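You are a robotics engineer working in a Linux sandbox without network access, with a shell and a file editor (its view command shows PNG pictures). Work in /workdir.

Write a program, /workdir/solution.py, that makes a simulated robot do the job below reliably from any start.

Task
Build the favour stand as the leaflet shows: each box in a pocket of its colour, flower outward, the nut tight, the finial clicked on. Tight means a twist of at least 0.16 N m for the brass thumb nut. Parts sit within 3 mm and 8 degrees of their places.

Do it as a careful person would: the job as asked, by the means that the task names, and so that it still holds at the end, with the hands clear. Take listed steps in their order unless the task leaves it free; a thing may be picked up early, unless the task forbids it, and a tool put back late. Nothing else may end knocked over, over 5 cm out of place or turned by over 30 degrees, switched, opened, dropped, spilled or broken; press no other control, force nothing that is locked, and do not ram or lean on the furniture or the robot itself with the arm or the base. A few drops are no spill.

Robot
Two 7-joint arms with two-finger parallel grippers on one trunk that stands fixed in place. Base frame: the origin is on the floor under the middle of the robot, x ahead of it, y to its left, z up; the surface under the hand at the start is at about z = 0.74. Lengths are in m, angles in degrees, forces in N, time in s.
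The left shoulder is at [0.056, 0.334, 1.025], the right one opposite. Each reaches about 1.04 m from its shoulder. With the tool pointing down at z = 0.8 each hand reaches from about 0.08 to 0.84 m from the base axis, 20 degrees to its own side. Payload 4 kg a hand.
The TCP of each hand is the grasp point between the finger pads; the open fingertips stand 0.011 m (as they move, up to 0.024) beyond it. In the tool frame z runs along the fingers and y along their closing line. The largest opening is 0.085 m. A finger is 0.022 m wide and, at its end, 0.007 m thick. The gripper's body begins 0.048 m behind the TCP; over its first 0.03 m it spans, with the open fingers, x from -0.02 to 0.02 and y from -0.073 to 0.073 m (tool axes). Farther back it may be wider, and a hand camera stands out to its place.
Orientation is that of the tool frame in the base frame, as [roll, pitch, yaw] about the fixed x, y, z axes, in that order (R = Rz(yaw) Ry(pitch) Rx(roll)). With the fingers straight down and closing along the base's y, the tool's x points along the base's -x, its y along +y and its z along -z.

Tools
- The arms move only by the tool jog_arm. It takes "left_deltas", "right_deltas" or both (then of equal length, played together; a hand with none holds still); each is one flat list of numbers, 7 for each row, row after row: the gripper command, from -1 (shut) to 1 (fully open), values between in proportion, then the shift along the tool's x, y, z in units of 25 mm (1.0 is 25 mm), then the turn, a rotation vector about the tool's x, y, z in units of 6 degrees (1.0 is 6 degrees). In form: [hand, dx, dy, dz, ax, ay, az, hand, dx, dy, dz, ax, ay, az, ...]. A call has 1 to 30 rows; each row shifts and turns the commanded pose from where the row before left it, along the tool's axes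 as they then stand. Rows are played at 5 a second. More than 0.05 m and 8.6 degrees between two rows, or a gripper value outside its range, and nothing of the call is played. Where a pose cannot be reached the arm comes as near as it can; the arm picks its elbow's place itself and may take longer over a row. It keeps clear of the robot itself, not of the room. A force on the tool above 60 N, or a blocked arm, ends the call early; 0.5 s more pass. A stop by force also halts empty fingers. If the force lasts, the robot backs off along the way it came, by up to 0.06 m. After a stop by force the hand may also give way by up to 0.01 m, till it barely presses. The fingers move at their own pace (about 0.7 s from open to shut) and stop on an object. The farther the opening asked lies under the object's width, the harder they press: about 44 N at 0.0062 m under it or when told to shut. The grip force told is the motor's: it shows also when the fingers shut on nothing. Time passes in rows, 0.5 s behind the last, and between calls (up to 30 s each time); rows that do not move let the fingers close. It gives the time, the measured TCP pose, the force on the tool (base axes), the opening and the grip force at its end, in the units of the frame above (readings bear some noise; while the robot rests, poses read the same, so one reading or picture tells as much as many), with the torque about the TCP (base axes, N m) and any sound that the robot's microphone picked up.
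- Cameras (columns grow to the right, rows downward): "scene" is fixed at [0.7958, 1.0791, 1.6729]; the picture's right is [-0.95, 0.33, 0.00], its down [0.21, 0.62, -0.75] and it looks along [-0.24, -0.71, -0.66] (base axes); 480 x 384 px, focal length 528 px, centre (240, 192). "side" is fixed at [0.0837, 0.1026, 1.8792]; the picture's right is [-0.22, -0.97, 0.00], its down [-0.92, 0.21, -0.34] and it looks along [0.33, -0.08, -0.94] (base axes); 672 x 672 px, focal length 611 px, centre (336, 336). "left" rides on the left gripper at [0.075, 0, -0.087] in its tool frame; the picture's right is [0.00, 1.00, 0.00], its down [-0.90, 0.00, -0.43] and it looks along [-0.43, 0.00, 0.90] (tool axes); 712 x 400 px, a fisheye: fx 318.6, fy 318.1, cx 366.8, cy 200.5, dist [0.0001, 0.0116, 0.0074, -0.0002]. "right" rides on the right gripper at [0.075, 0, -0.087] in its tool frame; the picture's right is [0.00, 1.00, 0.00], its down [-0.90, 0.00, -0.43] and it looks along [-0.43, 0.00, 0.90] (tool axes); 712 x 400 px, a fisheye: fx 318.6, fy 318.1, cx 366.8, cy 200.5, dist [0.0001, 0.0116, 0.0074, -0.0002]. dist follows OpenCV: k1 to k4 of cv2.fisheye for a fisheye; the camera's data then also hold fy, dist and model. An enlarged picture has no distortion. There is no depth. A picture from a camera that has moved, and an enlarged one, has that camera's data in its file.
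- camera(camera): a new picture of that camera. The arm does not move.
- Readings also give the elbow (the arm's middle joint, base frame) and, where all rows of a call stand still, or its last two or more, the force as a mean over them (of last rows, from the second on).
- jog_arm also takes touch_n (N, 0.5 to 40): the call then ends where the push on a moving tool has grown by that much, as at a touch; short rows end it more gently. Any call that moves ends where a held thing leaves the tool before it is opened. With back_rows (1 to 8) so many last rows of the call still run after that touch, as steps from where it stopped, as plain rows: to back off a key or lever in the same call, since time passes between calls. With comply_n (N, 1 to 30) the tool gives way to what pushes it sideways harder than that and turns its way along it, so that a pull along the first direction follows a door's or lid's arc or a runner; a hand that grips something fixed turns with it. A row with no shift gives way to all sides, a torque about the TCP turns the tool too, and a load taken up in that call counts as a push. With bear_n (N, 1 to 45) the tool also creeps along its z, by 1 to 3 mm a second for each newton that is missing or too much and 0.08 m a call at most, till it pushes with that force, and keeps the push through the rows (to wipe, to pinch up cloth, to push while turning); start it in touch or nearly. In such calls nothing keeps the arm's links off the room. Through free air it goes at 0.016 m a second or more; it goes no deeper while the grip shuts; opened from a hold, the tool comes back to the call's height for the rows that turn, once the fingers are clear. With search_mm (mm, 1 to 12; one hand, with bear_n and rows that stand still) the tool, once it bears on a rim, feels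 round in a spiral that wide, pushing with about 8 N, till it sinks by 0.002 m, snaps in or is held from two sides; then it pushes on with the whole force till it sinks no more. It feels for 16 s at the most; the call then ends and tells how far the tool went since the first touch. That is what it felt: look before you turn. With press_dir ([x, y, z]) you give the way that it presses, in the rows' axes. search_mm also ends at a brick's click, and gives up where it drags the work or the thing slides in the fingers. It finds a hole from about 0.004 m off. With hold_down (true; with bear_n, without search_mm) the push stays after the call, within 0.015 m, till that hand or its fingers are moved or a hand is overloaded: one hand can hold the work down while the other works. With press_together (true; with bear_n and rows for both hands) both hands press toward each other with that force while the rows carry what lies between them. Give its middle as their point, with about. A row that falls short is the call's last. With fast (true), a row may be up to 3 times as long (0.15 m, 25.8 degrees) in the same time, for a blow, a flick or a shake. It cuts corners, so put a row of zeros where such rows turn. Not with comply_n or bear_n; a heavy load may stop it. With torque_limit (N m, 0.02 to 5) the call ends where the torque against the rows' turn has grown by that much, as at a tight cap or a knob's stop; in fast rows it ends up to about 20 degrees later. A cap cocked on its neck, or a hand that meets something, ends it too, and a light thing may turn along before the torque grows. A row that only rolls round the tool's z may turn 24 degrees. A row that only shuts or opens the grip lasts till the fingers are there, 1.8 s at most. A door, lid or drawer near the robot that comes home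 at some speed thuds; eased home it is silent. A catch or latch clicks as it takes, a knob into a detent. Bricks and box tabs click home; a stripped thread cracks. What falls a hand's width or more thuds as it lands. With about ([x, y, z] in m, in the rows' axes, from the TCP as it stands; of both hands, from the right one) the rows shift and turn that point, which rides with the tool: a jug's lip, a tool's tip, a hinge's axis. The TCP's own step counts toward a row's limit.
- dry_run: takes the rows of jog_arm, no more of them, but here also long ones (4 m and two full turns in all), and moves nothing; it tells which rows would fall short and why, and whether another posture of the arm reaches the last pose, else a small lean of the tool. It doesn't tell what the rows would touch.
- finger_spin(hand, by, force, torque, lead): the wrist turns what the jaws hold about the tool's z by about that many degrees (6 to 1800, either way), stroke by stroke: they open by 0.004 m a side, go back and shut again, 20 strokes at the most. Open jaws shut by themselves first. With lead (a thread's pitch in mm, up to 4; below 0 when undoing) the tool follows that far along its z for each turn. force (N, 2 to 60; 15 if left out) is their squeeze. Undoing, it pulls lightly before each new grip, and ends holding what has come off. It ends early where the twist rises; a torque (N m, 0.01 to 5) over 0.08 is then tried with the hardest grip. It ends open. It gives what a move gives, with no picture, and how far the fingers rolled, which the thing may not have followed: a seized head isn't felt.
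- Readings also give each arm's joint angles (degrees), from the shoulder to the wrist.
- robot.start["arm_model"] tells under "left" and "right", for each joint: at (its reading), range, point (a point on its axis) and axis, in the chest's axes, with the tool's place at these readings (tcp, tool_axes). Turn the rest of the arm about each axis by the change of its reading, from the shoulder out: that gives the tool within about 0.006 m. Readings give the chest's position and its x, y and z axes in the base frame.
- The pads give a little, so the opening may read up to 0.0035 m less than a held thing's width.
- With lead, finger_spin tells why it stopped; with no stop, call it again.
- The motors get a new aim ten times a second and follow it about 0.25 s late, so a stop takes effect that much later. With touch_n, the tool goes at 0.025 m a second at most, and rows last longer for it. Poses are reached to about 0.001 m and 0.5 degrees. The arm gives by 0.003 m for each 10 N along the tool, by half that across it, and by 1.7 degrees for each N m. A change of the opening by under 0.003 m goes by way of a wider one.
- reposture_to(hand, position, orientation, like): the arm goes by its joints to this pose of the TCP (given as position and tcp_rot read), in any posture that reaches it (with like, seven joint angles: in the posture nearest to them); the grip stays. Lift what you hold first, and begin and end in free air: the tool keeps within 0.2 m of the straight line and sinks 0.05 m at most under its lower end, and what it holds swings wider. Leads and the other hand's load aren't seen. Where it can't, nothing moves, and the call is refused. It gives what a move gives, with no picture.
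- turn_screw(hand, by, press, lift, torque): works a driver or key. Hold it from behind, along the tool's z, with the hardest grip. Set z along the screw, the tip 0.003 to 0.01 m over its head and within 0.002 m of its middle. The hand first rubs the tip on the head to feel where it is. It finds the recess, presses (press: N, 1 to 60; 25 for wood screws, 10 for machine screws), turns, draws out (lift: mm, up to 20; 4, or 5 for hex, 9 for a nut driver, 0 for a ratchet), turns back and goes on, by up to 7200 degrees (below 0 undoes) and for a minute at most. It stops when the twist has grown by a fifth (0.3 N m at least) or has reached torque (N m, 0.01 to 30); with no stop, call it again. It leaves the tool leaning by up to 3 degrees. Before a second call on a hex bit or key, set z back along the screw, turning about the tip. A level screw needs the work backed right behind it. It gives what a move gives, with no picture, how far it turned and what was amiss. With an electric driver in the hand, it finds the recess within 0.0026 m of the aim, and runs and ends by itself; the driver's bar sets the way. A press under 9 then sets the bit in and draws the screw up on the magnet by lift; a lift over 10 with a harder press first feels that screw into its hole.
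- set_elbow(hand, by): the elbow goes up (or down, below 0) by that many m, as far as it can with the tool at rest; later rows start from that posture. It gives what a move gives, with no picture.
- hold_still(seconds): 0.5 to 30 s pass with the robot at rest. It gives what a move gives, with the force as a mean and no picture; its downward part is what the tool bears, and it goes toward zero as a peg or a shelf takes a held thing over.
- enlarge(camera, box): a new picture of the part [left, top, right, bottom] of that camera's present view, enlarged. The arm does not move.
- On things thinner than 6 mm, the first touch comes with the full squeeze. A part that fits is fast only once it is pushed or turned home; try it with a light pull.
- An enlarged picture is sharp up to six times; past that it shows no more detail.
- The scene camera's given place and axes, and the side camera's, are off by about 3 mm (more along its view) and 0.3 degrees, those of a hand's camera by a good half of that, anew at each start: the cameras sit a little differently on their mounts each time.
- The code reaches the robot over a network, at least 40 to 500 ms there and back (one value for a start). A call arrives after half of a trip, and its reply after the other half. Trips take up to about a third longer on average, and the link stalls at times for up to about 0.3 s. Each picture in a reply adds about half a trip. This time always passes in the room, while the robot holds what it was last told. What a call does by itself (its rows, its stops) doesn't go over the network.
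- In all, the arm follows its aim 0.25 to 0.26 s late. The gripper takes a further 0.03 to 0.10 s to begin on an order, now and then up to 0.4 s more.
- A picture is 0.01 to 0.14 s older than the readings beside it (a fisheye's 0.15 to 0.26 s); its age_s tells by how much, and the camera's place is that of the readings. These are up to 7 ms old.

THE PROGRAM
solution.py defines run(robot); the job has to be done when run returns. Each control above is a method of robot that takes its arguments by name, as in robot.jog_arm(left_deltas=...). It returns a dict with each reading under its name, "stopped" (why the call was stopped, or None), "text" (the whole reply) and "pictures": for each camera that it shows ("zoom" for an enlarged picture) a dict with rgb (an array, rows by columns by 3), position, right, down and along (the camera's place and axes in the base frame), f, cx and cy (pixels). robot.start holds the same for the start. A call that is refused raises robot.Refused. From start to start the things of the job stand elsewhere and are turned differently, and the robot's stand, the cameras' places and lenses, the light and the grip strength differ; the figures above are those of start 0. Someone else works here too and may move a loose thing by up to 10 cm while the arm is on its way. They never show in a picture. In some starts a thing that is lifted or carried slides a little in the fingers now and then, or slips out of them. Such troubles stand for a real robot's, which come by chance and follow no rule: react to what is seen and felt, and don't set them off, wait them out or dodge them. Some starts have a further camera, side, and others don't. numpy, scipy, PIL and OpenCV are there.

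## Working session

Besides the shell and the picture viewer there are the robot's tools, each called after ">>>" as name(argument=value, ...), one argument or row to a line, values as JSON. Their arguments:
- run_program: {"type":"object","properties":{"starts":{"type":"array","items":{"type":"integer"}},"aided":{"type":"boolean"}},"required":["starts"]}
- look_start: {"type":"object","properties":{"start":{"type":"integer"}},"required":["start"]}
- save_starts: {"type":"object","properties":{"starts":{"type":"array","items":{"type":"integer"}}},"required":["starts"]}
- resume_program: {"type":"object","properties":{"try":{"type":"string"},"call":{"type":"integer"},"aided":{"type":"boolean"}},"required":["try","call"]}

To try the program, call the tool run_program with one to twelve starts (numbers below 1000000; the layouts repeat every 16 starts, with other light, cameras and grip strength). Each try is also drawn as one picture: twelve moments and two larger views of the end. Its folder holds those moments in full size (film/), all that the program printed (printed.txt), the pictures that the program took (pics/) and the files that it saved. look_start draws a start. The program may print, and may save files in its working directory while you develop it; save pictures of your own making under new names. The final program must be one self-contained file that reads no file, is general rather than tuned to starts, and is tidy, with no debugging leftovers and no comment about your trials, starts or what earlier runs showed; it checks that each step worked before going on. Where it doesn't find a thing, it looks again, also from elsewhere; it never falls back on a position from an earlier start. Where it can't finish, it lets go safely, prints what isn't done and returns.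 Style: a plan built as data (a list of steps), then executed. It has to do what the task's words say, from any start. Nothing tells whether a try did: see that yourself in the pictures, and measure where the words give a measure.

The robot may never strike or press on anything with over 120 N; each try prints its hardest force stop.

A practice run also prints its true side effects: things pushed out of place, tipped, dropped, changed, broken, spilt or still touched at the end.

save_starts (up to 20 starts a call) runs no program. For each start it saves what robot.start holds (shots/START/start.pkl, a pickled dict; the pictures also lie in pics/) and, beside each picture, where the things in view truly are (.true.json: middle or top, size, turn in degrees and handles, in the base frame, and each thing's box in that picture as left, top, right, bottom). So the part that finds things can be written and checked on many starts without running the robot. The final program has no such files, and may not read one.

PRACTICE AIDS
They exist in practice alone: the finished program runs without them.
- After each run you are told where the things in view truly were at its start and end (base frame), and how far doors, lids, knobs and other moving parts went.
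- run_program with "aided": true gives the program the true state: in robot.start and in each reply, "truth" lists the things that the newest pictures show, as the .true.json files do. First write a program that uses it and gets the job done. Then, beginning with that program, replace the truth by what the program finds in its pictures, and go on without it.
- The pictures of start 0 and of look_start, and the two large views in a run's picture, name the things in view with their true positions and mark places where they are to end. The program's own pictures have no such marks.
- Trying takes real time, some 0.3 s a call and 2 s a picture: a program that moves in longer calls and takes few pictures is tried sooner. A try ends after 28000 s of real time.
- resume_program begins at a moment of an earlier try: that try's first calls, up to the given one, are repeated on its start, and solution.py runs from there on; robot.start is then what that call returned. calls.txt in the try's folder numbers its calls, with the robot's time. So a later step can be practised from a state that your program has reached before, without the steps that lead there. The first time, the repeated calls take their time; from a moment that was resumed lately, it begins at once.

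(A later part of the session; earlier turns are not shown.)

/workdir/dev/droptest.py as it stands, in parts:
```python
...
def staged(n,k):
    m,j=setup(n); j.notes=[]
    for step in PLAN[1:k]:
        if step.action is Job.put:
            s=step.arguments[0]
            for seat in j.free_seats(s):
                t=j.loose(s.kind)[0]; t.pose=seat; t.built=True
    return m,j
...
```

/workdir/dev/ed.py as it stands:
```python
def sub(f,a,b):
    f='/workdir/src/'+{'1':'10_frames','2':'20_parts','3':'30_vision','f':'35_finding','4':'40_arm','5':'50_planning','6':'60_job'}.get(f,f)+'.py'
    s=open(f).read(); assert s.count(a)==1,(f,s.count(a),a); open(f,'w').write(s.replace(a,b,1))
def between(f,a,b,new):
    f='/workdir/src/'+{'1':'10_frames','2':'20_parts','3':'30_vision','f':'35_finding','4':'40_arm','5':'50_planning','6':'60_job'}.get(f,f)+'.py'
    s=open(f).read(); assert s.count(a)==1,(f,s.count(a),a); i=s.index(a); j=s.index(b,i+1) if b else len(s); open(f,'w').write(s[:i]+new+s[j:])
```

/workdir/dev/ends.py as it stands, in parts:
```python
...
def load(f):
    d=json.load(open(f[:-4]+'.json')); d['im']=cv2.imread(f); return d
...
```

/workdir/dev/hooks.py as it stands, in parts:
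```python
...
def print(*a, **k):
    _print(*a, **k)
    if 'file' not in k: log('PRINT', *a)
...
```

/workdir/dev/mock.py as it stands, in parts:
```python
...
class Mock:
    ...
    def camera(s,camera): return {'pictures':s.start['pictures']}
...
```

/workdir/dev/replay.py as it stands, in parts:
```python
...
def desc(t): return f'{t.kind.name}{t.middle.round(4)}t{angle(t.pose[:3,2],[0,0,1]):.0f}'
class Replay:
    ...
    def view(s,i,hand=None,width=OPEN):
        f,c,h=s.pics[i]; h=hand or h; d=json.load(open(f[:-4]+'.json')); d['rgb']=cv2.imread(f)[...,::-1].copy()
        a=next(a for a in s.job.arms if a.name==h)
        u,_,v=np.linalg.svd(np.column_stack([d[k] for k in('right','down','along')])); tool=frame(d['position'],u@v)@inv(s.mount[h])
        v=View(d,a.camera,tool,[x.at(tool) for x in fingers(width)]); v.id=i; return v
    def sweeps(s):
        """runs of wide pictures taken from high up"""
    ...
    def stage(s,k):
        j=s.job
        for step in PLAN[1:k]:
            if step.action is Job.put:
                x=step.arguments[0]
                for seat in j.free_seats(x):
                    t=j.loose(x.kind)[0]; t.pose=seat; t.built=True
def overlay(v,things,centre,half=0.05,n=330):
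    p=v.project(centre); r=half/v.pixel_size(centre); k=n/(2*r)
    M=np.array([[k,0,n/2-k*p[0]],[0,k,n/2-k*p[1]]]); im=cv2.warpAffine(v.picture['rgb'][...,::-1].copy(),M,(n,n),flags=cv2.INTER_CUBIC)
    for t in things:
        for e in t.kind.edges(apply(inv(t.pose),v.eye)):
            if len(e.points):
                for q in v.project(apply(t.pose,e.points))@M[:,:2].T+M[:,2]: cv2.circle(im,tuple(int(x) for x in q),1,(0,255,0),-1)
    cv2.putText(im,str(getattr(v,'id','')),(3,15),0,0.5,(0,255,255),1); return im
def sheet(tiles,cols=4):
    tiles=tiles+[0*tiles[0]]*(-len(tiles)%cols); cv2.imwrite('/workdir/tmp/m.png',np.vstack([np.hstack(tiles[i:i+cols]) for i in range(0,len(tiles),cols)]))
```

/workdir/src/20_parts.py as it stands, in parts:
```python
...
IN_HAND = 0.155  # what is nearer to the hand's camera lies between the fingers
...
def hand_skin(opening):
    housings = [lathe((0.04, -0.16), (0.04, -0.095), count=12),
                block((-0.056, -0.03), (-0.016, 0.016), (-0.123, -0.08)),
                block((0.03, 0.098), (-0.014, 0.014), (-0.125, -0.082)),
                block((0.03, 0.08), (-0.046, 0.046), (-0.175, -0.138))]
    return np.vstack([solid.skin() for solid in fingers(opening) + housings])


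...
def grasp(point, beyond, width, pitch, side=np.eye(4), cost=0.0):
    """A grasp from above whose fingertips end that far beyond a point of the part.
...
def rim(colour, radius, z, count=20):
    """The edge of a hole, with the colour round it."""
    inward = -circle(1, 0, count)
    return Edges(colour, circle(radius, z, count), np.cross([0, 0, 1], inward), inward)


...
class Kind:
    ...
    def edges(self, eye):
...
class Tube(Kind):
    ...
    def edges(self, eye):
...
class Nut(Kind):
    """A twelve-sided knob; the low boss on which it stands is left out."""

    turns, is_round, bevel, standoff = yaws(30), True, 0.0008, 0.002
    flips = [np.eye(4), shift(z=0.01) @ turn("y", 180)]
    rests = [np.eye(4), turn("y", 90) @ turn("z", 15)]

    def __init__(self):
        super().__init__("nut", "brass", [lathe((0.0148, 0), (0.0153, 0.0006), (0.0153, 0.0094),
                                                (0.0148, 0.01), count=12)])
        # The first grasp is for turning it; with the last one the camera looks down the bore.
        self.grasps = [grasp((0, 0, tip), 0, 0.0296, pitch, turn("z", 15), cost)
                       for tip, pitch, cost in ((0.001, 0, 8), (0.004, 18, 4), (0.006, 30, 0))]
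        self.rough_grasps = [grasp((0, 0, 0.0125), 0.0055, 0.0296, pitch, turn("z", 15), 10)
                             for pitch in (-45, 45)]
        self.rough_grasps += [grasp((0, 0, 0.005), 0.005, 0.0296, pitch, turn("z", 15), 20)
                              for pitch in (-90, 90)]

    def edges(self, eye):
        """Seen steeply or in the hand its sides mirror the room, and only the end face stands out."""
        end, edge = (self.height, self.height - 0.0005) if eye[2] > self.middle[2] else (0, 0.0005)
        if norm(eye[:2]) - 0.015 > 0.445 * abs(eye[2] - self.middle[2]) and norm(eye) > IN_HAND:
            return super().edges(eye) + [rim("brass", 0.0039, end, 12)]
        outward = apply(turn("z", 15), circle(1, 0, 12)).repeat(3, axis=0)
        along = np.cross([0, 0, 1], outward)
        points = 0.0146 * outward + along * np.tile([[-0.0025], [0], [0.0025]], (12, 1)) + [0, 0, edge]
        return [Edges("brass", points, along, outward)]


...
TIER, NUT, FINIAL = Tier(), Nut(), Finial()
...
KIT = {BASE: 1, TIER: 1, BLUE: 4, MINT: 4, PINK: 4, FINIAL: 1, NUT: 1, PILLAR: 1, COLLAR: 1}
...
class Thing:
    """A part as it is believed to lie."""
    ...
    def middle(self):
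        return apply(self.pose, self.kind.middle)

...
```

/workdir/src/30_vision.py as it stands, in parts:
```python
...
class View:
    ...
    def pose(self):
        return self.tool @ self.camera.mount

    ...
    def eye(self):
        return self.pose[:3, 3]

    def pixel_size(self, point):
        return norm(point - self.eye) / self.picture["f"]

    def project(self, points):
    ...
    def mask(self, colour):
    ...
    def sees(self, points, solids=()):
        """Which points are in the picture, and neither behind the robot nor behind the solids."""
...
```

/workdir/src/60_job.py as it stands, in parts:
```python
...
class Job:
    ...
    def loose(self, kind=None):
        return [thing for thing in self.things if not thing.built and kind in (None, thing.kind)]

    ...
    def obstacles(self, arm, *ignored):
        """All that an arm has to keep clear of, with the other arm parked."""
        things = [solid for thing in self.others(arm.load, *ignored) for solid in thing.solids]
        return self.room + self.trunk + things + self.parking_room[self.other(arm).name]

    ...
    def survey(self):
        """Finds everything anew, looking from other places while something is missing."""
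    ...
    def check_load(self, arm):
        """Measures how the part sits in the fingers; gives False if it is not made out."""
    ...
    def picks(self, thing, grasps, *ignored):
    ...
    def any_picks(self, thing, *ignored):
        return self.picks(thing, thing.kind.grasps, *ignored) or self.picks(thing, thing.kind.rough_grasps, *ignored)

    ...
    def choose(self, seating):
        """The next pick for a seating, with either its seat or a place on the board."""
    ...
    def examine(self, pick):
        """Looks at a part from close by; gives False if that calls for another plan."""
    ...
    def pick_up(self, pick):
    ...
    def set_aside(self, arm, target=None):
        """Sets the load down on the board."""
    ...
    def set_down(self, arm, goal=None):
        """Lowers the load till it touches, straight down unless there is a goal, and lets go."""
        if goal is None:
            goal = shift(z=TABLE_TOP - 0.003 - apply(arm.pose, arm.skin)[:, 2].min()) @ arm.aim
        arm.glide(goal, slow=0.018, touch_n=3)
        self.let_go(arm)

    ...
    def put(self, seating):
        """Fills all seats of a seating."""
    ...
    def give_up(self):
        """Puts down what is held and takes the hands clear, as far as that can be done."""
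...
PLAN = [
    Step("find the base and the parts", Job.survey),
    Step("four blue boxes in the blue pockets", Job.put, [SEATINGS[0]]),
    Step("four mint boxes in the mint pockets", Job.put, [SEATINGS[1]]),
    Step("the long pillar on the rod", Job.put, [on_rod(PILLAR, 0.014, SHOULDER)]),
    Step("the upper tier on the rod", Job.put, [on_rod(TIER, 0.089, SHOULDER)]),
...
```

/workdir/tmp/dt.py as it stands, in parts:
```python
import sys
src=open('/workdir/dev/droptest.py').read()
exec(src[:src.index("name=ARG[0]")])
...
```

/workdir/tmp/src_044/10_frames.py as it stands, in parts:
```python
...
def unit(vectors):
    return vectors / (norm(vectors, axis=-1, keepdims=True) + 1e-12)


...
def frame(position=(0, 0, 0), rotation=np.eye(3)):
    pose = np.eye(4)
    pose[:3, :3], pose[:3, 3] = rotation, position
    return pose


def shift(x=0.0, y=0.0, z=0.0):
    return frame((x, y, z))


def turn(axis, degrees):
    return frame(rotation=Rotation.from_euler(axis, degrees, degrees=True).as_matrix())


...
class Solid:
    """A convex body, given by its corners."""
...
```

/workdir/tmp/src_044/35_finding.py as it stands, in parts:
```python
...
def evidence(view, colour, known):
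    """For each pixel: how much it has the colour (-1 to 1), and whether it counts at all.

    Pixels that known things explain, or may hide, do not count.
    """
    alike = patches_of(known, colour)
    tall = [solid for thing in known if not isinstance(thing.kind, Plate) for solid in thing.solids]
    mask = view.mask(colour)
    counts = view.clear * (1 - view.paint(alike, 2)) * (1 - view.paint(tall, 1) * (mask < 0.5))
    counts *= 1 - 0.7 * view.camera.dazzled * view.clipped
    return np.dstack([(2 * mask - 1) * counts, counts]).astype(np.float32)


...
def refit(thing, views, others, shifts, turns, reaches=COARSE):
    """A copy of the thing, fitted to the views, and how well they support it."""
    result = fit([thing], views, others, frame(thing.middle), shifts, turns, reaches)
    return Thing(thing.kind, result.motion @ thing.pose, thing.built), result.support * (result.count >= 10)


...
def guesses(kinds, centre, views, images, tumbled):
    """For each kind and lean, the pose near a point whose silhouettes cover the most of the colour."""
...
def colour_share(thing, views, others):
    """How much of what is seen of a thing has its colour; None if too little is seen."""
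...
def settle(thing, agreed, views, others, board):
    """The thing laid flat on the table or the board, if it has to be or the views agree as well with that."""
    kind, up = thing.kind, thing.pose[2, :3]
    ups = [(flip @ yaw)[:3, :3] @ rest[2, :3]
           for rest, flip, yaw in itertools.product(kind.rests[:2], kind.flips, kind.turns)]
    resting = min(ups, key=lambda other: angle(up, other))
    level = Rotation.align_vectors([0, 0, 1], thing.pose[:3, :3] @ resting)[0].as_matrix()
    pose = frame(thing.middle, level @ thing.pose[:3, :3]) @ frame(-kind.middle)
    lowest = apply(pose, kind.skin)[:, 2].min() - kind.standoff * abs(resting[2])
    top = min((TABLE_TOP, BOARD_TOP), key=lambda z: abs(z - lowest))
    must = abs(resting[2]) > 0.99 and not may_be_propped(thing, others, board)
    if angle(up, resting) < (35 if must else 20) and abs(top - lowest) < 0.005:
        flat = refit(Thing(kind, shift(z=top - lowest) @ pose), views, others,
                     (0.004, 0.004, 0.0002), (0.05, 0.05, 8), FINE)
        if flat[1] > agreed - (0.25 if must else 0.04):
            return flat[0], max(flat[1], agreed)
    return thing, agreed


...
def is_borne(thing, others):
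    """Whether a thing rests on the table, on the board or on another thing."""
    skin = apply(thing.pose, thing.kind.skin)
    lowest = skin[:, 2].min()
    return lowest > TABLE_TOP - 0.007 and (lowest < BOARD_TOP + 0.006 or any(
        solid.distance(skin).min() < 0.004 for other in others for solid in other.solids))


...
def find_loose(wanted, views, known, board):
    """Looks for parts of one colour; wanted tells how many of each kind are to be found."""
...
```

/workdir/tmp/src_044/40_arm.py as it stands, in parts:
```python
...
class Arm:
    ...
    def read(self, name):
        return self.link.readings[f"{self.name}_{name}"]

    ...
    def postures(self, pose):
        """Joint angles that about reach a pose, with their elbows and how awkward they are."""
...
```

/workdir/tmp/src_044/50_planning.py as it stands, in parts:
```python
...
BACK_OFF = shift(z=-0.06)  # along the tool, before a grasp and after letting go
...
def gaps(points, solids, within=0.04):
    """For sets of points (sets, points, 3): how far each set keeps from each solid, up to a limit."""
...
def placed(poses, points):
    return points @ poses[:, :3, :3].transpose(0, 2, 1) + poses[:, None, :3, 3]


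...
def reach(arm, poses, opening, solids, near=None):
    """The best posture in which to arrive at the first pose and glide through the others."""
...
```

View /workdir/tmp/m.png

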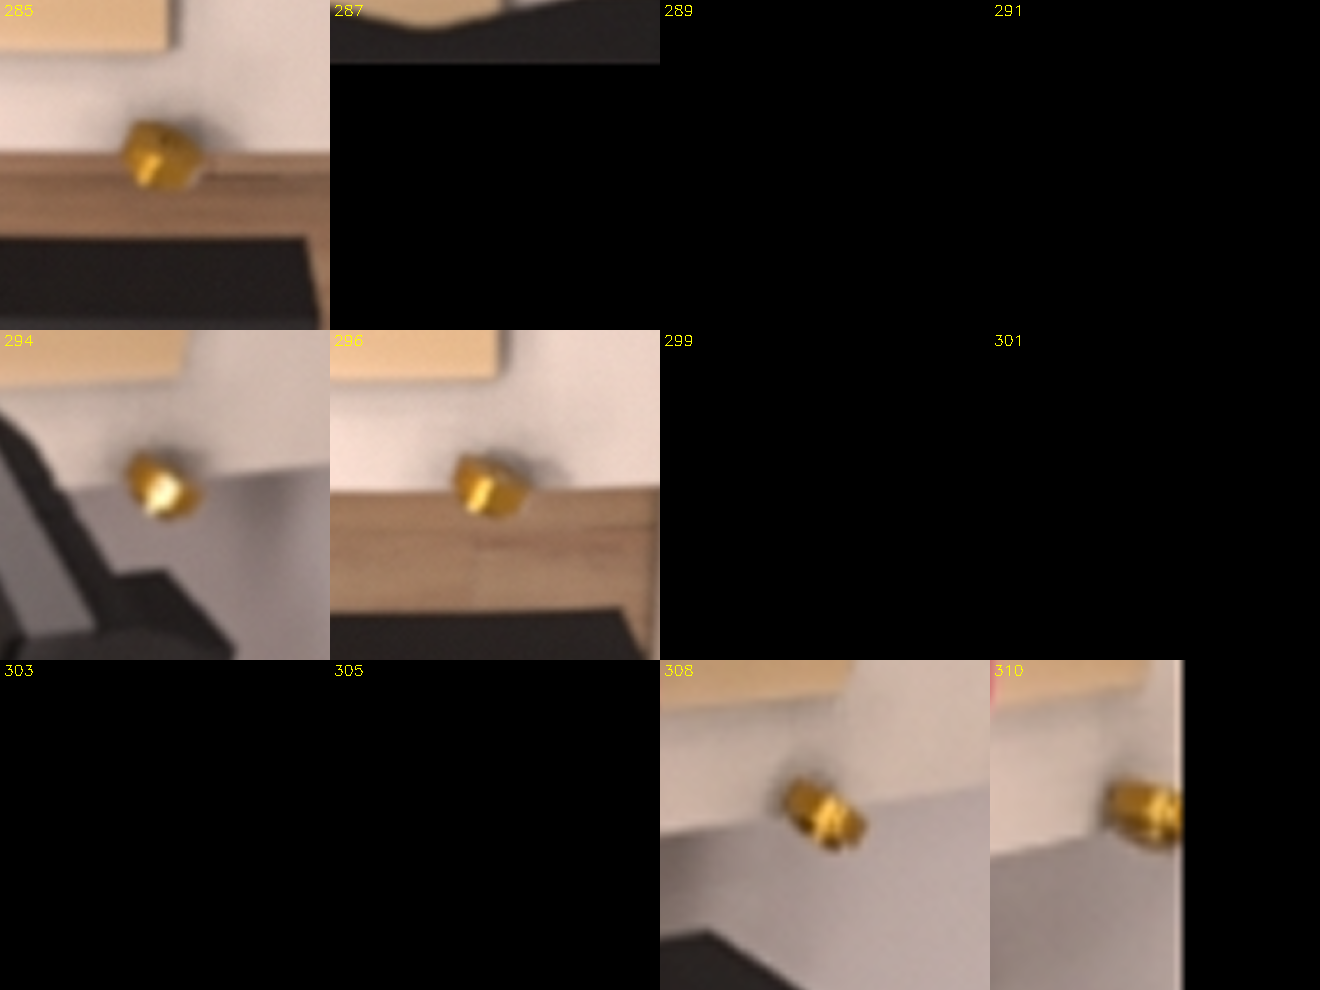

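```bash
cd /workdir; cat > tmp/a1.py <<'E'
exec(open('/workdir/dev/replay.py').read())
R=Replay('044_start4002'); j=R.job
R.stage(6)
S=R.sweeps()
V=[R.view(i) for i in S[1][:12]]
nut=j.loose(NUT)[0]; j.things.remove(nut)
print([(a.camera.white,a.camera.dazzled) for a in j.arms])
c=np.array([0.244,-0.40,0.755]); images=[evidence(v,'brass',j.things) for v in V]
tiles=[]
for v,im in zip(V,images):
    p=v.project(c).round().astype(int)
    if 20<p[0]<700 and 20<p[1]<380:
        cut=lambda a:cv2.resize(np.pad(a,((20,20),(20,20))+((0,0),)*(a.ndim-2))[p[1]:p[1]+40,p[0]:p[0]+40],(240,240),interpolation=cv2.INTER_NEAREST)
        g=lambda a:np.dstack([(255*a).astype(np.uint8)]*3)
        print(v.id,v.pixel_size(c),v.picture['rgb'][p[1],p[0]-3],v.tint[p[1],p[0]-3]-v.camera.white)
        tiles+=[cut(v.picture['rgb'][...,::-1]),cut(g(v.mask('brass'))),cut(g(im[...,1])),cut(g(v.mask('wood')))]
sheet(tiles)
E
rm tmp/m.png; dev/py tmp/a1.py
```

```text
[(array([ 0.1 , -0.07]), np.False_), (array([ 0.105, -0.055]), np.False_)]
285 0.0014042726679034145 [223 163  61] [ 0.2032 -0.8825]
294 0.0016818660197112432 [234 198 128] [ 0.0558 -0.3694]
296 0.0014188365346286197 [255 219 109] [ 0.0764 -0.6564]
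308 0.0023580861589809505 [88 52  7] [ 0.2533 -0.746 ]
```

View /workdir/tmp/m.png

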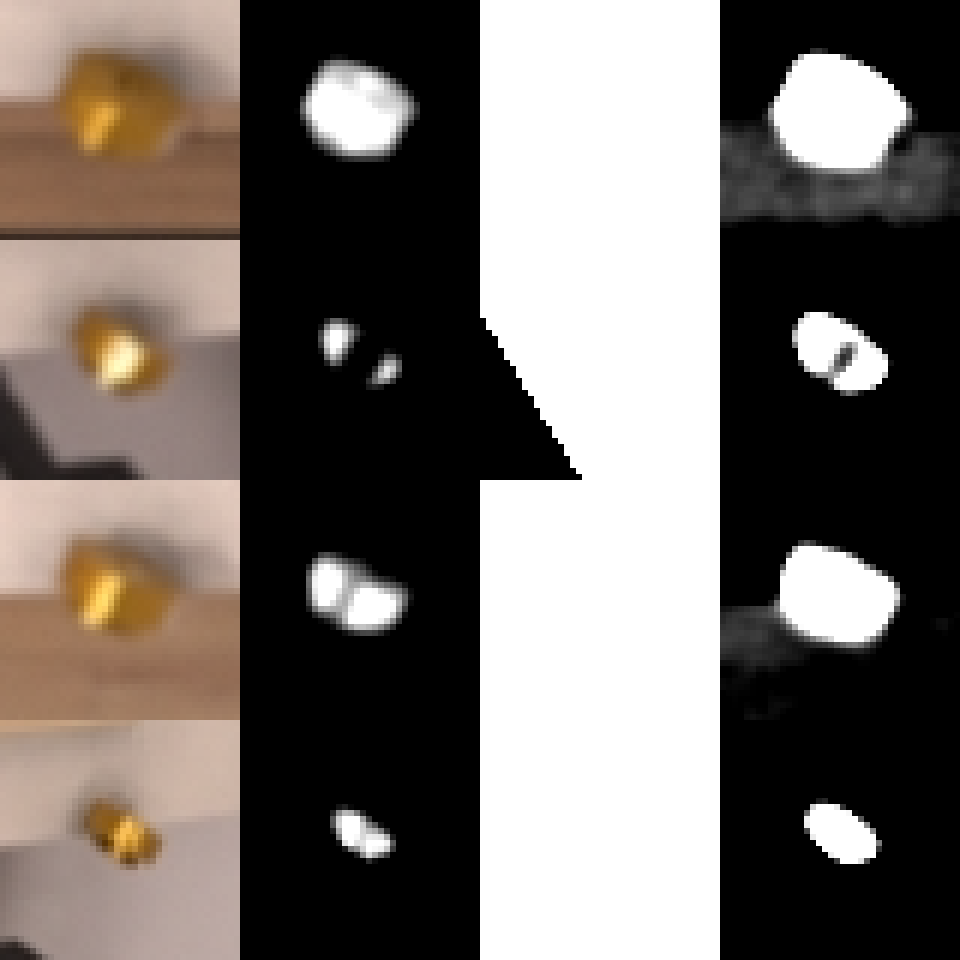

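```bash
cd /workdir; cat > tmp/e1.py <<'E'
from ed import *
sub('f','''    mask = view.mask(colour)
    counts =''','''    mask = view.mask(colour)
    if colour == "brass":  # blur and highlights leave only specks of it
        mask = np.minimum(cv2.dilate(mask, np.ones((3, 3))), view.mask("wood"))
    counts =''')
E
PYTHONPATH=dev dev/py tmp/e1.py; cat > tmp/a1.py <<'E'
exec(open('/workdir/dev/replay.py').read())
R=Replay('044_start4002'); j=R.job
R.stage(6)
S=R.sweeps()[1]
nut=j.loose(NUT)[0]; j.things.remove(nut)
c=np.array([0.244,-0.40,0.76]); tiles=[]
for a,b in ((0,12),(0,24),(12,36),(36,48),(48,72)):
    V=[R.view(i) for i in S[a:b]]
    images=[evidence(v,'brass',j.things) for v in V]
    print(a,b,[desc(t) for t in find_loose({NUT:1},V,j.things,j.board)])
    out=[]
    for g in guesses([NUT],c,V,images,False)[:4]:
        t,s=refit(g,V,j.things,[0.006]*3,[15]*3); print('  ',desc(g),desc(t),round(s,2),is_borne(t,j.things),colour_share(t,V,j.things)); out.append((s,t))
    if out:
        t=max(out,key=itemgetter(0))[1]; tiles+=[overlay(v,[t],c,0.04) for v in V if v.sees(c[None])[0]][:4]
sheet(tiles)
pickle.dump((j.board,[(x.kind.name,x.pose,x.built) for x in j.things+[t]],j.room[-1].corners),open('/workdir/tmp/s4002.pkl','wb'))
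E
rm tmp/m.png; dev/py tmp/a1.py
```

```text
0 12 ['nut[ 0.2451 -0.4002  0.7548]t90']
   nut[ 0.248 -0.396  0.757]t90 nut[ 0.2468 -0.3985  0.7564]t88 0.62 True 0.5437997
0 24 ['nut[ 0.2452 -0.4001  0.7548]t90']
   nut[ 0.246 -0.398  0.754]t90 nut[ 0.2464 -0.3989  0.7554]t89 0.7 True 0.5479276
12 36 ['nut[ 0.247  -0.3984  0.7557]t89']
   nut[ 0.246 -0.398  0.754]t90 nut[ 0.247  -0.3984  0.7557]t89 0.73 True 0.56348413
36 48 ['nut[ 0.2456 -0.3996  0.7548]t90']
   nut[ 0.248 -0.396  0.757]t90 nut[ 0.2467 -0.3984  0.7554]t89 0.67 True 0.5541345
48 72 ['nut[ 0.2453 -0.3994  0.7548]t90']
   nut[ 0.246 -0.398  0.754]t90 nut[ 0.2471 -0.3982  0.7558]t86 0.63 True 0.5945547
```

View /workdir/tmp/m.png

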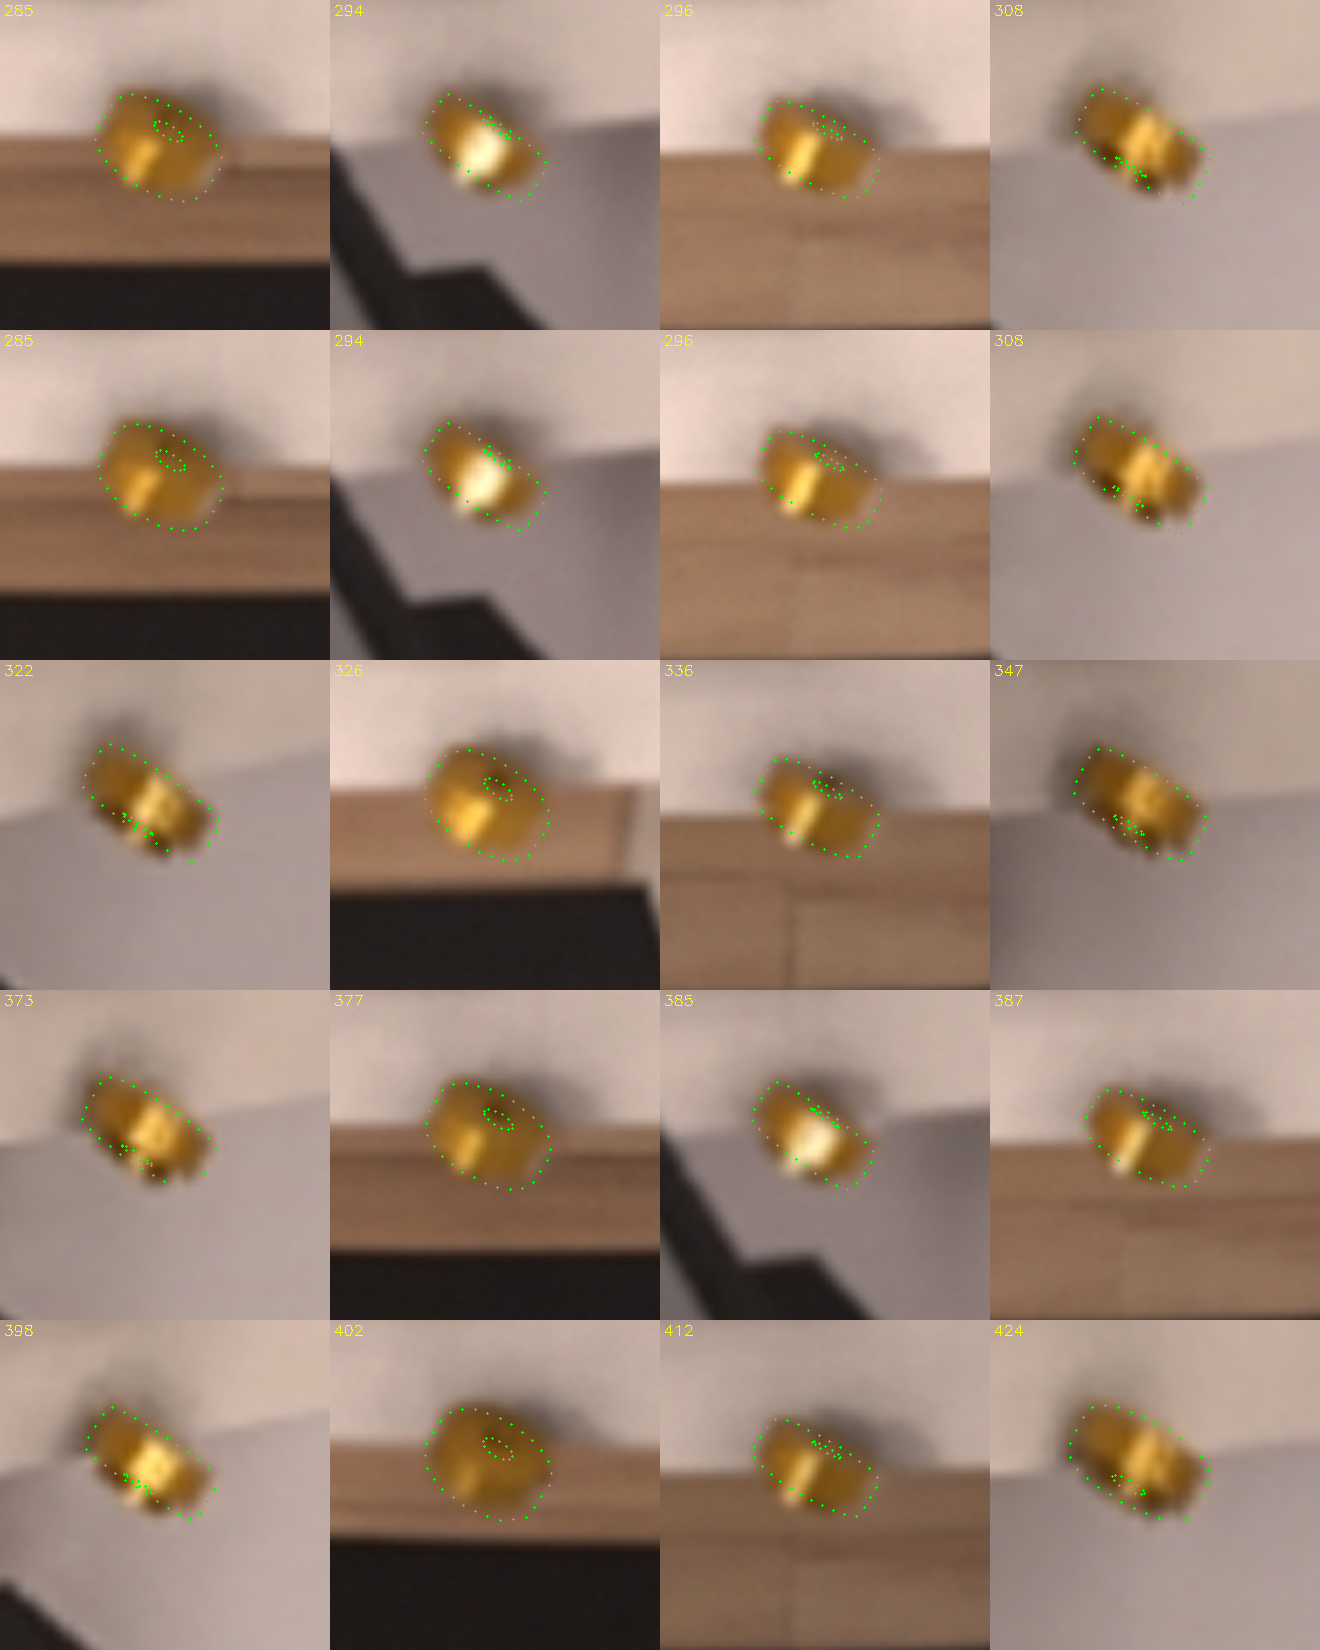

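```bash
cd /workdir; cat dev/build.sh; cat dev/log.py 2>/dev/null | head -80; ls dev; cat > tmp/e1.py <<'E'
from ed import *
sub('2','''    flips = [np.eye(4), shift(z=0.01) @ turn("y", 180)]
    rests = [np.eye(4), turn("y", 90) @ turn("z", 15)]
''','''    over = shift(z=0.01) @ turn("y", 180)
    rests = [np.eye(4), turn("y", 90) @ turn("z", -15), over]
''')
sub('2','''        self.rough_grasps = [grasp((0, 0, 0.0125), 0.0055, 0.0296, pitch, turn("z", 15), 10)
                             for pitch in (-45, 45)]
        self.rough_grasps += [grasp((0, 0, 0.005), 0.005, 0.0296, pitch, turn("z", 15), 20)
                              for pitch in (-90, 90)]
''','''        # For a nut that stands on its rim, and for one that lies upside down.
        self.rough_grasps = [grasp((0, 0, z), 0.0055, 0.0296, sign * pitch, turn("z", 15), cost)
                             for z, pitch, cost in ((0.0125, 45, 10), (0.005, 90, 20), (-0.004, 135, 30))
                             for sign in (-1, 1)]
''')
sub('2','''        if norm(eye[:2]) - 0.015 > 0.445 * abs(eye[2] - self.middle[2]) and norm(eye) > IN_HAND:
            return super().edges(eye) + [rim("brass", 0.0039, end, 12)]
''','''        rise = abs(eye[2] - self.middle[2])
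        if norm(eye[:2]) - 0.015 > 0.445 * rise and norm(eye) > IN_HAND:
            return super().edges(eye) + [rim("brass", 0.0039, end, 12)] * bool(rise > 0.3 * norm(eye))
''')
sub('f','''itertools.product(kind.rests[:2], kind.flips, kind.turns)]''','''itertools.product(kind.rests[:2 + (kind is NUT)], kind.flips, kind.turns)]''')
sub('f','''kind.standoff * abs(resting[2])''','''kind.standoff * max(resting[2], 0)''')
E
PYTHONPATH=dev dev/py tmp/e1.py; cat > tmp/a3.py <<'E'
import sys
sys.argv=sys.argv[:1]+['nut','0','0']
exec(open('/workdir/dev/droptest.py').read())
board,things,corners=pickle.load(open('/workdir/tmp/s4002.pkl','rb'))
m,j=staged(2,6); K={k.name:k for k in KIT}
j.things=[Thing(K[n],p,b) for n,p,b in things]; j.room[-1]=Solid(corners)
p=j.loose(NUT)[0]; t0=time.process_time()
for k in j.any_picks(p): print(k.arm.name,k.cost,k.grasp.cost,k.opening,(p.pose@k.symmetry@k.grasp.pose)[:3,2].round(2))
try: j.put(PLAN[6].arguments[0])
except Surprise as e: print(e)
print(j.notes,time.process_time()-t0)
for n in range(16):
    m,j=staged(n,6); p=j.loose(NUT)[0]; p.pose=shift(z=-0.002)@p.pose@NUT.over; t0=time.process_time()
    try: j.put(PLAN[6].arguments[0])
    except Surprise as e: print(e)
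    print(n,j.notes,round(time.process_time()-t0))
E
dev/py tmp/a3.py
```

```text
#!/bin/bash
# build.sh [dev [extra.py]]
cd /workdir; cat src/[0-9]*.py > solution.py
if [ "$1" = dev ]; then cat dev/hooks.py >> solution.py; [ -n "$2" ] && cat $2 >> solution.py; fi
python -c "import ast;ast.parse(open('solution.py').read())" && wc -l solution.py
bench.py
build.sh
ctx
data.py
droptest.py
ed.py
ends.py
eng.py
hooks.py
kin.py
lg
lib0.py
lib1.py
margins.py
mock.py
plantest.py
pp.sh
py
replay.py
resume.py
rs.py
sb.py
tw.py
vz.py
zm.py
nut bad 0
no way was found to bring the nut to its place
[] 1.0858638970000003
0 ['nutR7:42>RELAY', 'nutR3:18>RELAY', 'nutR2:8'] 3
1 ['nutR8:41>RELAY', 'nutL3:16>RELAY', 'nutL2:8'] 4
2 ['nutR7:46>RELAY', 'nutR6:22>RELAY', 'nutR3:22>RELAY', 'nutR2:8'] 5
3 ['nutL7:46>RELAY', 'nutL4:16>RELAY', 'nutL2:6'] 5
4 ['nutL7:44>RELAY', 'nutL5:22>RELAY', 'nutR4:22>RELAY', 'nutR2:8'] 7
5 ['nutR7:42>RELAY', 'nutL4:14>RELAY', 'nutL2:6'] 3
6 ['nutR8:53>RELAY', 'nutL3:25>RELAY', 'nutR2:8'] 5
7 ['nutR8:41>RELAY', 'nutL5:22>RELAY', 'nutL4:14>RELAY', 'nutL2:6'] 8
8 ['nutR7:44>RELAY', 'nutL3:16>RELAY', 'nutL2:8'] 3
9 ['nutL7:44>RELAY', 'nutL3:29>RELAY', 'nutL2:8'] 12
10 ['nutL7:46>RELAY', 'nutL3:27>RELAY', 'nutL2:8'] 6
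11 ['nutR8:40>RELAY', 'nutL3:16>RELAY', 'nutL2:8'] 6
12 ['nutR8:41>RELAY', 'nutL6:21>RELAY', 'nutR3:25>RELAY', 'nutL2:8'] 5
13 ['nutR7:42>RELAY', 'nutR3:19>RELAY', 'nutR2:8'] 4
14 ['nutR2:16'] 1
15 ['nutR8:41>RELAY', 'nutR6:22>RELAY', 'nutL3:28>RELAY', 'nutR2:7'] 6
```

```bash
cd /workdir; cat > tmp/a3.py <<'E'
import sys
sys.argv=sys.argv[:1]+['nut','0','0']
exec(open('/workdir/dev/droptest.py').read())
board,things,corners=pickle.load(open('/workdir/tmp/s4002.pkl','rb'))
m,j=staged(2,6); K={k.name:k for k in KIT}
j.things=[Thing(K[n],p,b) for n,p,b in things]; j.room[-1]=Solid(corners)
p=j.loose(NUT)[0]; print(p.pose.round(3)); print(j.arms[1].limits.T)
ax=unit(p.pose[:3,2]*[1,1,0]); P=frame([0.2455,-0.3996,0.7548])@turn('z',np.degrees(np.arctan2(ax[1],ax[0])))@NUT.rests[1]@frame(-NUT.middle)
for pose in (p.pose,P,P@NUT.over):
  p.pose=pose; print([(k.arm.name,round(k.cost),k.grasp.cost) for k in j.any_picks(p)])
for arm in j.arms:
  obs=j.obstacles(arm,p)
  for gi,g in enumerate(NUT.rough_grasps):
    for y in NUT.turns:
        tool=p.pose@y@g.pose
        if tool[2,2]>-0.3: continue
        poses=[tool@BACK_OFF,tool,shift(z=0.06)@tool]; o=[arm.postures(q) for q in poses]
        gp=gaps(placed(np.array(poses),hand_skin(0.038)),obs)
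        r=reach(arm,poses,0.038,obs)
        if all(o): print(arm.name,gi,tool[:3,2].round(2),[x and round(x[2].min(),1) for x in o],round(gp.min()*1e3,1),gp.min(0).argmin(),r and r.cost)
E
dev/py tmp/a3.py; cat dev/hooks.py
```

```text
nut bad 0
[[-0.102 -0.5   -0.86   0.251]
 [-0.022 -0.863  0.504 -0.401]
 [-0.994  0.071  0.077  0.755]
 [ 0.     0.     0.     1.   ]]
[[-175. -126. -175.    2. -175. -117. -175.]
 [ 175.  126.  175.  145.  175.  117.  175.]]
[]
[('right', 44, 30), ('right', 47, 30)]
[('right', 26, 10), ('right', 23, 10)]
left 2 [-0.44 -0.75 -0.5 ] [np.float64(0.3), np.float64(0.5), np.float64(0.3)] -12.8 1 None
left 2 [-0.25 -0.43 -0.87] [np.float64(0.6), np.float64(0.6), np.float64(0.6)] -2.2 0 None
left 3 [-0.44 -0.75 -0.5 ] [np.float64(0.3), np.float64(0.5), np.float64(0.3)] -13.2 1 None
left 3 [-0.25 -0.43 -0.87] [np.float64(0.0), np.float64(0.0), np.float64(0.0)] -2.2 0 None
left 4 [ 0.3  -0.89 -0.35] [np.float64(0.0), np.float64(0.0), np.float64(0.0)] -22.3 0 None
left 4 [ 0.43 -0.66 -0.61] [np.float64(2.9), np.float64(3.0), np.float64(2.6)] -20.1 11 None
left 4 [ 0.61 -0.36 -0.71] [np.float64(2.7), np.float64(0.6), np.float64(0.6)] -42.6 11 None
left 4 [ 0.79 -0.05 -0.61] [np.float64(9.1), np.float64(8.9), np.float64(8.2)] -42.7 11 None
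left 5 [ 0.79 -0.05 -0.61] [np.float64(9.1), np.float64(8.9), np.float64(8.2)] -40.4 11 None
left 5 [ 0.3  -0.89 -0.35] [np.float64(0.0), np.float64(0.0), np.float64(0.0)] -22.3 0 None
left 5 [ 0.43 -0.66 -0.61] [np.float64(0.6), np.float64(0.6), np.float64(0.6)] -7.8 0 None
left 5 [ 0.61 -0.36 -0.71] [np.float64(2.7), np.float64(0.6), np.float64(0.6)] -42.6 11 None
right 0 [-0.92 -0.17 -0.35] [np.float64(0.0), np.float64(0.0), np.float64(0.0)] -22.3 0 None
right 0 [-0.79  0.05 -0.61] [np.float64(0.0), np.float64(0.0), np.float64(0.0)] -7.8 0 None
right 0 [-0.61  0.36 -0.71] [np.float64(2.2), np.float64(2.2), np.float64(2.2)] 3.7 0 15.26275218227097
right 0 [-0.43  0.66 -0.61] [np.float64(0.0), np.float64(0.0), np.float64(0.0)] -7.8 0 None
right 0 [-0.3   0.89 -0.35] [np.float64(0.0), np.float64(0.0), np.float64(0.0)] -22.3 0 None
right 1 [-0.43  0.66 -0.61] [np.float64(0.0), np.float64(0.0), np.float64(0.0)] -7.8 0 None
right 1 [-0.3   0.89 -0.35] [np.float64(0.0), np.float64(0.0), np.float64(0.0)] -22.3 0 None
right 1 [-0.92 -0.17 -0.35] [np.float64(0.0), np.float64(0.0), np.float64(0.0)] -22.3 0 None
right 1 [-0.79  0.05 -0.61] [np.float64(0.0), np.float64(0.0), np.float64(0.0)] -7.8 0 None
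right 1 [-0.61  0.36 -0.71] [np.float64(0.0), np.float64(0.0), np.float64(0.0)] 3.7 0 12.065493349407227
right 2 [-0.44 -0.75 -0.5 ] [np.float64(0.0), np.float64(0.0), np.float64(0.0)] -12.8 1 None
right 2 [-0.25 -0.43 -0.87] [np.float64(1.7), np.float64(5.6), np.float64(4.1)] -2.2 0 None
right 2 [ 0.44  0.75 -0.5 ] [np.float64(0.0), np.float64(0.1), np.float64(0.6)] -12.6 0 None
right 3 [ 0.44  0.75 -0.5 ] [np.float64(0.0), np.float64(0.1), np.float64(0.6)] -12.6 0 None
right 3 [-0.44 -0.75 -0.5 ] [np.float64(0.0), np.float64(0.0), np.float64(0.0)] -13.2 1 None
right 3 [-0.25 -0.43 -0.87] [np.float64(1.7), np.float64(5.6), np.float64(4.1)] -2.2 0 None


# ======================= DEV HOOKS (practice only) =======================
import pickle as _pk, time as _time, traceback as _tb, sys as _sys
_LOG = open('log.txt', 'w'); _N = [0]; _JOB = [None]
np.set_printoptions(precision=4, suppress=True, linewidth=200)
def log(*a):
    t = _JOB[0].link.readings['t'] if _JOB[0] else 0
    print(f'{t:.0f}', *a, file=_LOG, flush=True)
_print = print
def print(*a, **k):
    _print(*a, **k)
    if 'file' not in k: log('PRINT', *a)
def _r(x, n=1): return np.round(np.asarray(x, float), n).tolist()
def _state():
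    j = _JOB[0]
    return dict(things=[(t.kind.name, t.pose.copy(), t.built) for t in j.things], board=j.board, room=[s.corners for s in j.room], twist=j.twist,
                arms={a.name: dict(mount=a.camera.mount, white=a.camera.white, dazzled=a.camera.dazzled, hold=a.hold, opening=a.opening, parked=a.parked,
                                   load=j.things.index(a.load) if a.load in j.things else None) for a in j.arms})
_call = Link.call; _CALLS = [0]
def _call2(self, control, **kw):
    try: r = _call(self, control, **kw)
    except self.robot.Refused as e:
        log('REFUSED', control, e); raise
    _CALLS[0] += 1
    if control not in ('camera', 'enlarge'):
        h = kw.get('hand') or ('left' if 'left_deltas' in kw else 'right')
        if control == 'hold_still': h = next((a.name for a in _JOB[0].arms if not a.parked), h)
        ex = {k: v for k, v in kw.items() if k in ('touch_n', 'bear_n', 'search_mm', 'torque_limit')}
        more = {k: v for k, v in r.items() if not k.startswith(('left', 'right', 'chest', 'stopped in')) and k not in ('t', 'text', 'pictures', 'truth', 'arm_model', 'stopped')}
        err = _r((np.array(r[h + '_position']) - kw['position']) * 1e3) if 'position' in kw else ''
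        dq = int(abs(np.array(r[h + '_joint angles']) - kw['like']).max()) if 'like' in kw else ''
        log('   .', _CALLS[0], control[:4], h[0], len(kw.get(h + '_deltas', [])) // 7 or '', ex or '', r[h + '_position'], err, dq, [int(q) for q in r[h + '_joint angles']], 'F', r[h + '_contact_force'], 'Tz', r[h + '_ft_torque'][2], 'w', r[h + '_gripper_width'], r[h + '_gripper_force'], (r['stopped'] or '')[:90], more or '')
    self.last_reply = r
    return r
Link.call = _call2
_view = Arm.view
def _view2(self, picture):
    v = _view(self, picture); v.id = _N[0]
    tag = [f.name for f in _tb.extract_stack() if f.name in vars(Job)][-2:]
    z = dict(picture, hand=self.name, tcp=self.pose, tag='/'.join(tag), width=self.width, call=_CALLS[0],
             truth=getattr(self.link, 'last_reply', self.link.readings).get('truth'), state=_state() if _JOB[0] else None)
    _pk.dump(z, open(f'z{_N[0]:03d}.pkl', 'wb')); _N[0] += 1
    log('   pic', v.id, z['tag'])
    return v
Arm.view = _view2
_init = Job.__init__
def _init2(self, robot):
    _pk.dump({k: v for k, v in robot.start.items()}, open('start.pkl', 'wb')); _init(self, robot); _JOB[0] = self
Job.__init__ = _init2
def _desc(t): return f'{t.kind.name}{_r(t.middle, 4)}t{angle(t.pose[:3, 2], [0, 0, 1]):.1f}y{np.degrees(np.arctan2(t.pose[1, 1], t.pose[0, 1])):.0f}'
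_fit = fit; _QUIET = [0]
def fit(things, views, others, axes, shifts, turns, reaches=COARSE):
    r = _fit(things, views, others, axes, shifts, turns, reaches)
    if not _QUIET[0]:
        d = inv(axes) @ r.motion @ axes
        log('   fit', things[0].kind.name, len(things), [v.id for v in views], 'd', _r(d[:3, 3] * 1e3, 2), _r(rotation_between(np.eye(4), d)), 'sup', round(r.support, 2), r.count)
    return r
_fh = find_in_hand
def find_in_hand(thing, tool, view, others):
    _QUIET[0] = 1; r = _fh(thing, tool, view, others); _QUIET[0] = 0
    pads = tool @ shift(z=0.012); m = inv(pads) @ r[0].pose @ inv(thing.pose) @ pads
    log('   hand', thing.kind.name, view.id, _r(m[:3, 3] * 1e3), _r(rotation_between(np.eye(4), m)), 'sup', round(r[1], 2)); return r
_fp = find_parts
def find_parts(*a):
    _QUIET[0] = 1; t0 = _time.process_time(); r = _fp(*a); _QUIET[0] = 0
    log('FOUND', len(r), f'cpu {_time.process_time() - t0:.1f}', ' '.join(_desc(t) for t in r)); return r
def _wrap(name, show=lambda self, a, r: ''):
    f = getattr(Job, name)
    def g(self, *a, **k):
        t0 = _time.process_time(); r = f(self, *a, **k); log(name.upper(), f'cpu {_time.process_time() - t0:.1f}', show(self, a, r)); return r
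    setattr(Job, name, g)
_wrap('choose', lambda s, a, r: f'{r[0].arm.name} {_desc(r[0].thing)} grasp {[id(g) for g in r[0].thing.kind.grasps+r[0].thing.kind.rough_grasps].index(id(r[0].grasp))} cost {r[0].cost:.1f} open {r[0].opening} -> {_r(r[1][:3, 3], 3)} {r[2]}')
_wrap('examine', lambda s, a, r: f'{bool(r)} {_desc(a[0].thing)}')
_wrap('pick_up')
_wrap('lookout', lambda s, a, r: f'{_r((r.pose - a[1].pose)[:3, 3], 3)}')
_wrap('seat_load', lambda s, a, r: f'{r}')
_wrap('lower', lambda s, a, r: f'{r} err {_r((a[0].load.pose - a[2])[:3, 3] * 1e3, 2)}')
_wrap('confirm', lambda s, a, r: f'{_desc(a[1])} misfit {_r(min(misfit(a[1], s.built(a[2].parent)[0].pose @ x) for x in a[2].seats) * np.array([1e3, 1]))}')
_wrap('set_aside')
_run = run
def run(robot):
    try: _run(robot)
    except Exception:
        log('CRASH', _tb.format_exc()); _print('CRASH', _tb.format_exc()[-400:])
    if _JOB[0]: log('END', ' '.join(_desc(t) for t in _JOB[0].things))
PATIENCE = 4
```

```bash
cd /workdir; cat > tmp/x_flip.py <<'E'

def _run(robot):
    job = Job(robot); job.survey()
    nut, seating = job.loose(NUT)[0], PLAN[6].arguments[0]
    if nut.pose[2, 2] > 0: nut.pose = nut.pose @ NUT.over
    for k in range(7):
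        pick, target, is_seat = job.choose(seating)
        try:
            if not job.examine(pick): continue
        except Surprise as e:
            print('surprise', e)
        if is_seat: break
        job.pick_up(pick); job.set_aside(pick.arm, target)
    for p in job.picks(nut, NUT.grasps + NUT.rough_grasps)[:5]:
        try: job.examine(p)
        except Surprise as e: print('surprise', e)
    pick = job.choose(seating)[0]
    job.examine(pick); job.pick_up(pick); job.check_load(pick.arm); job.set_down(pick.arm); job.give_up()
E
dev/build.sh dev tmp/x_flip.py
```

```text
2213 solution.py
```

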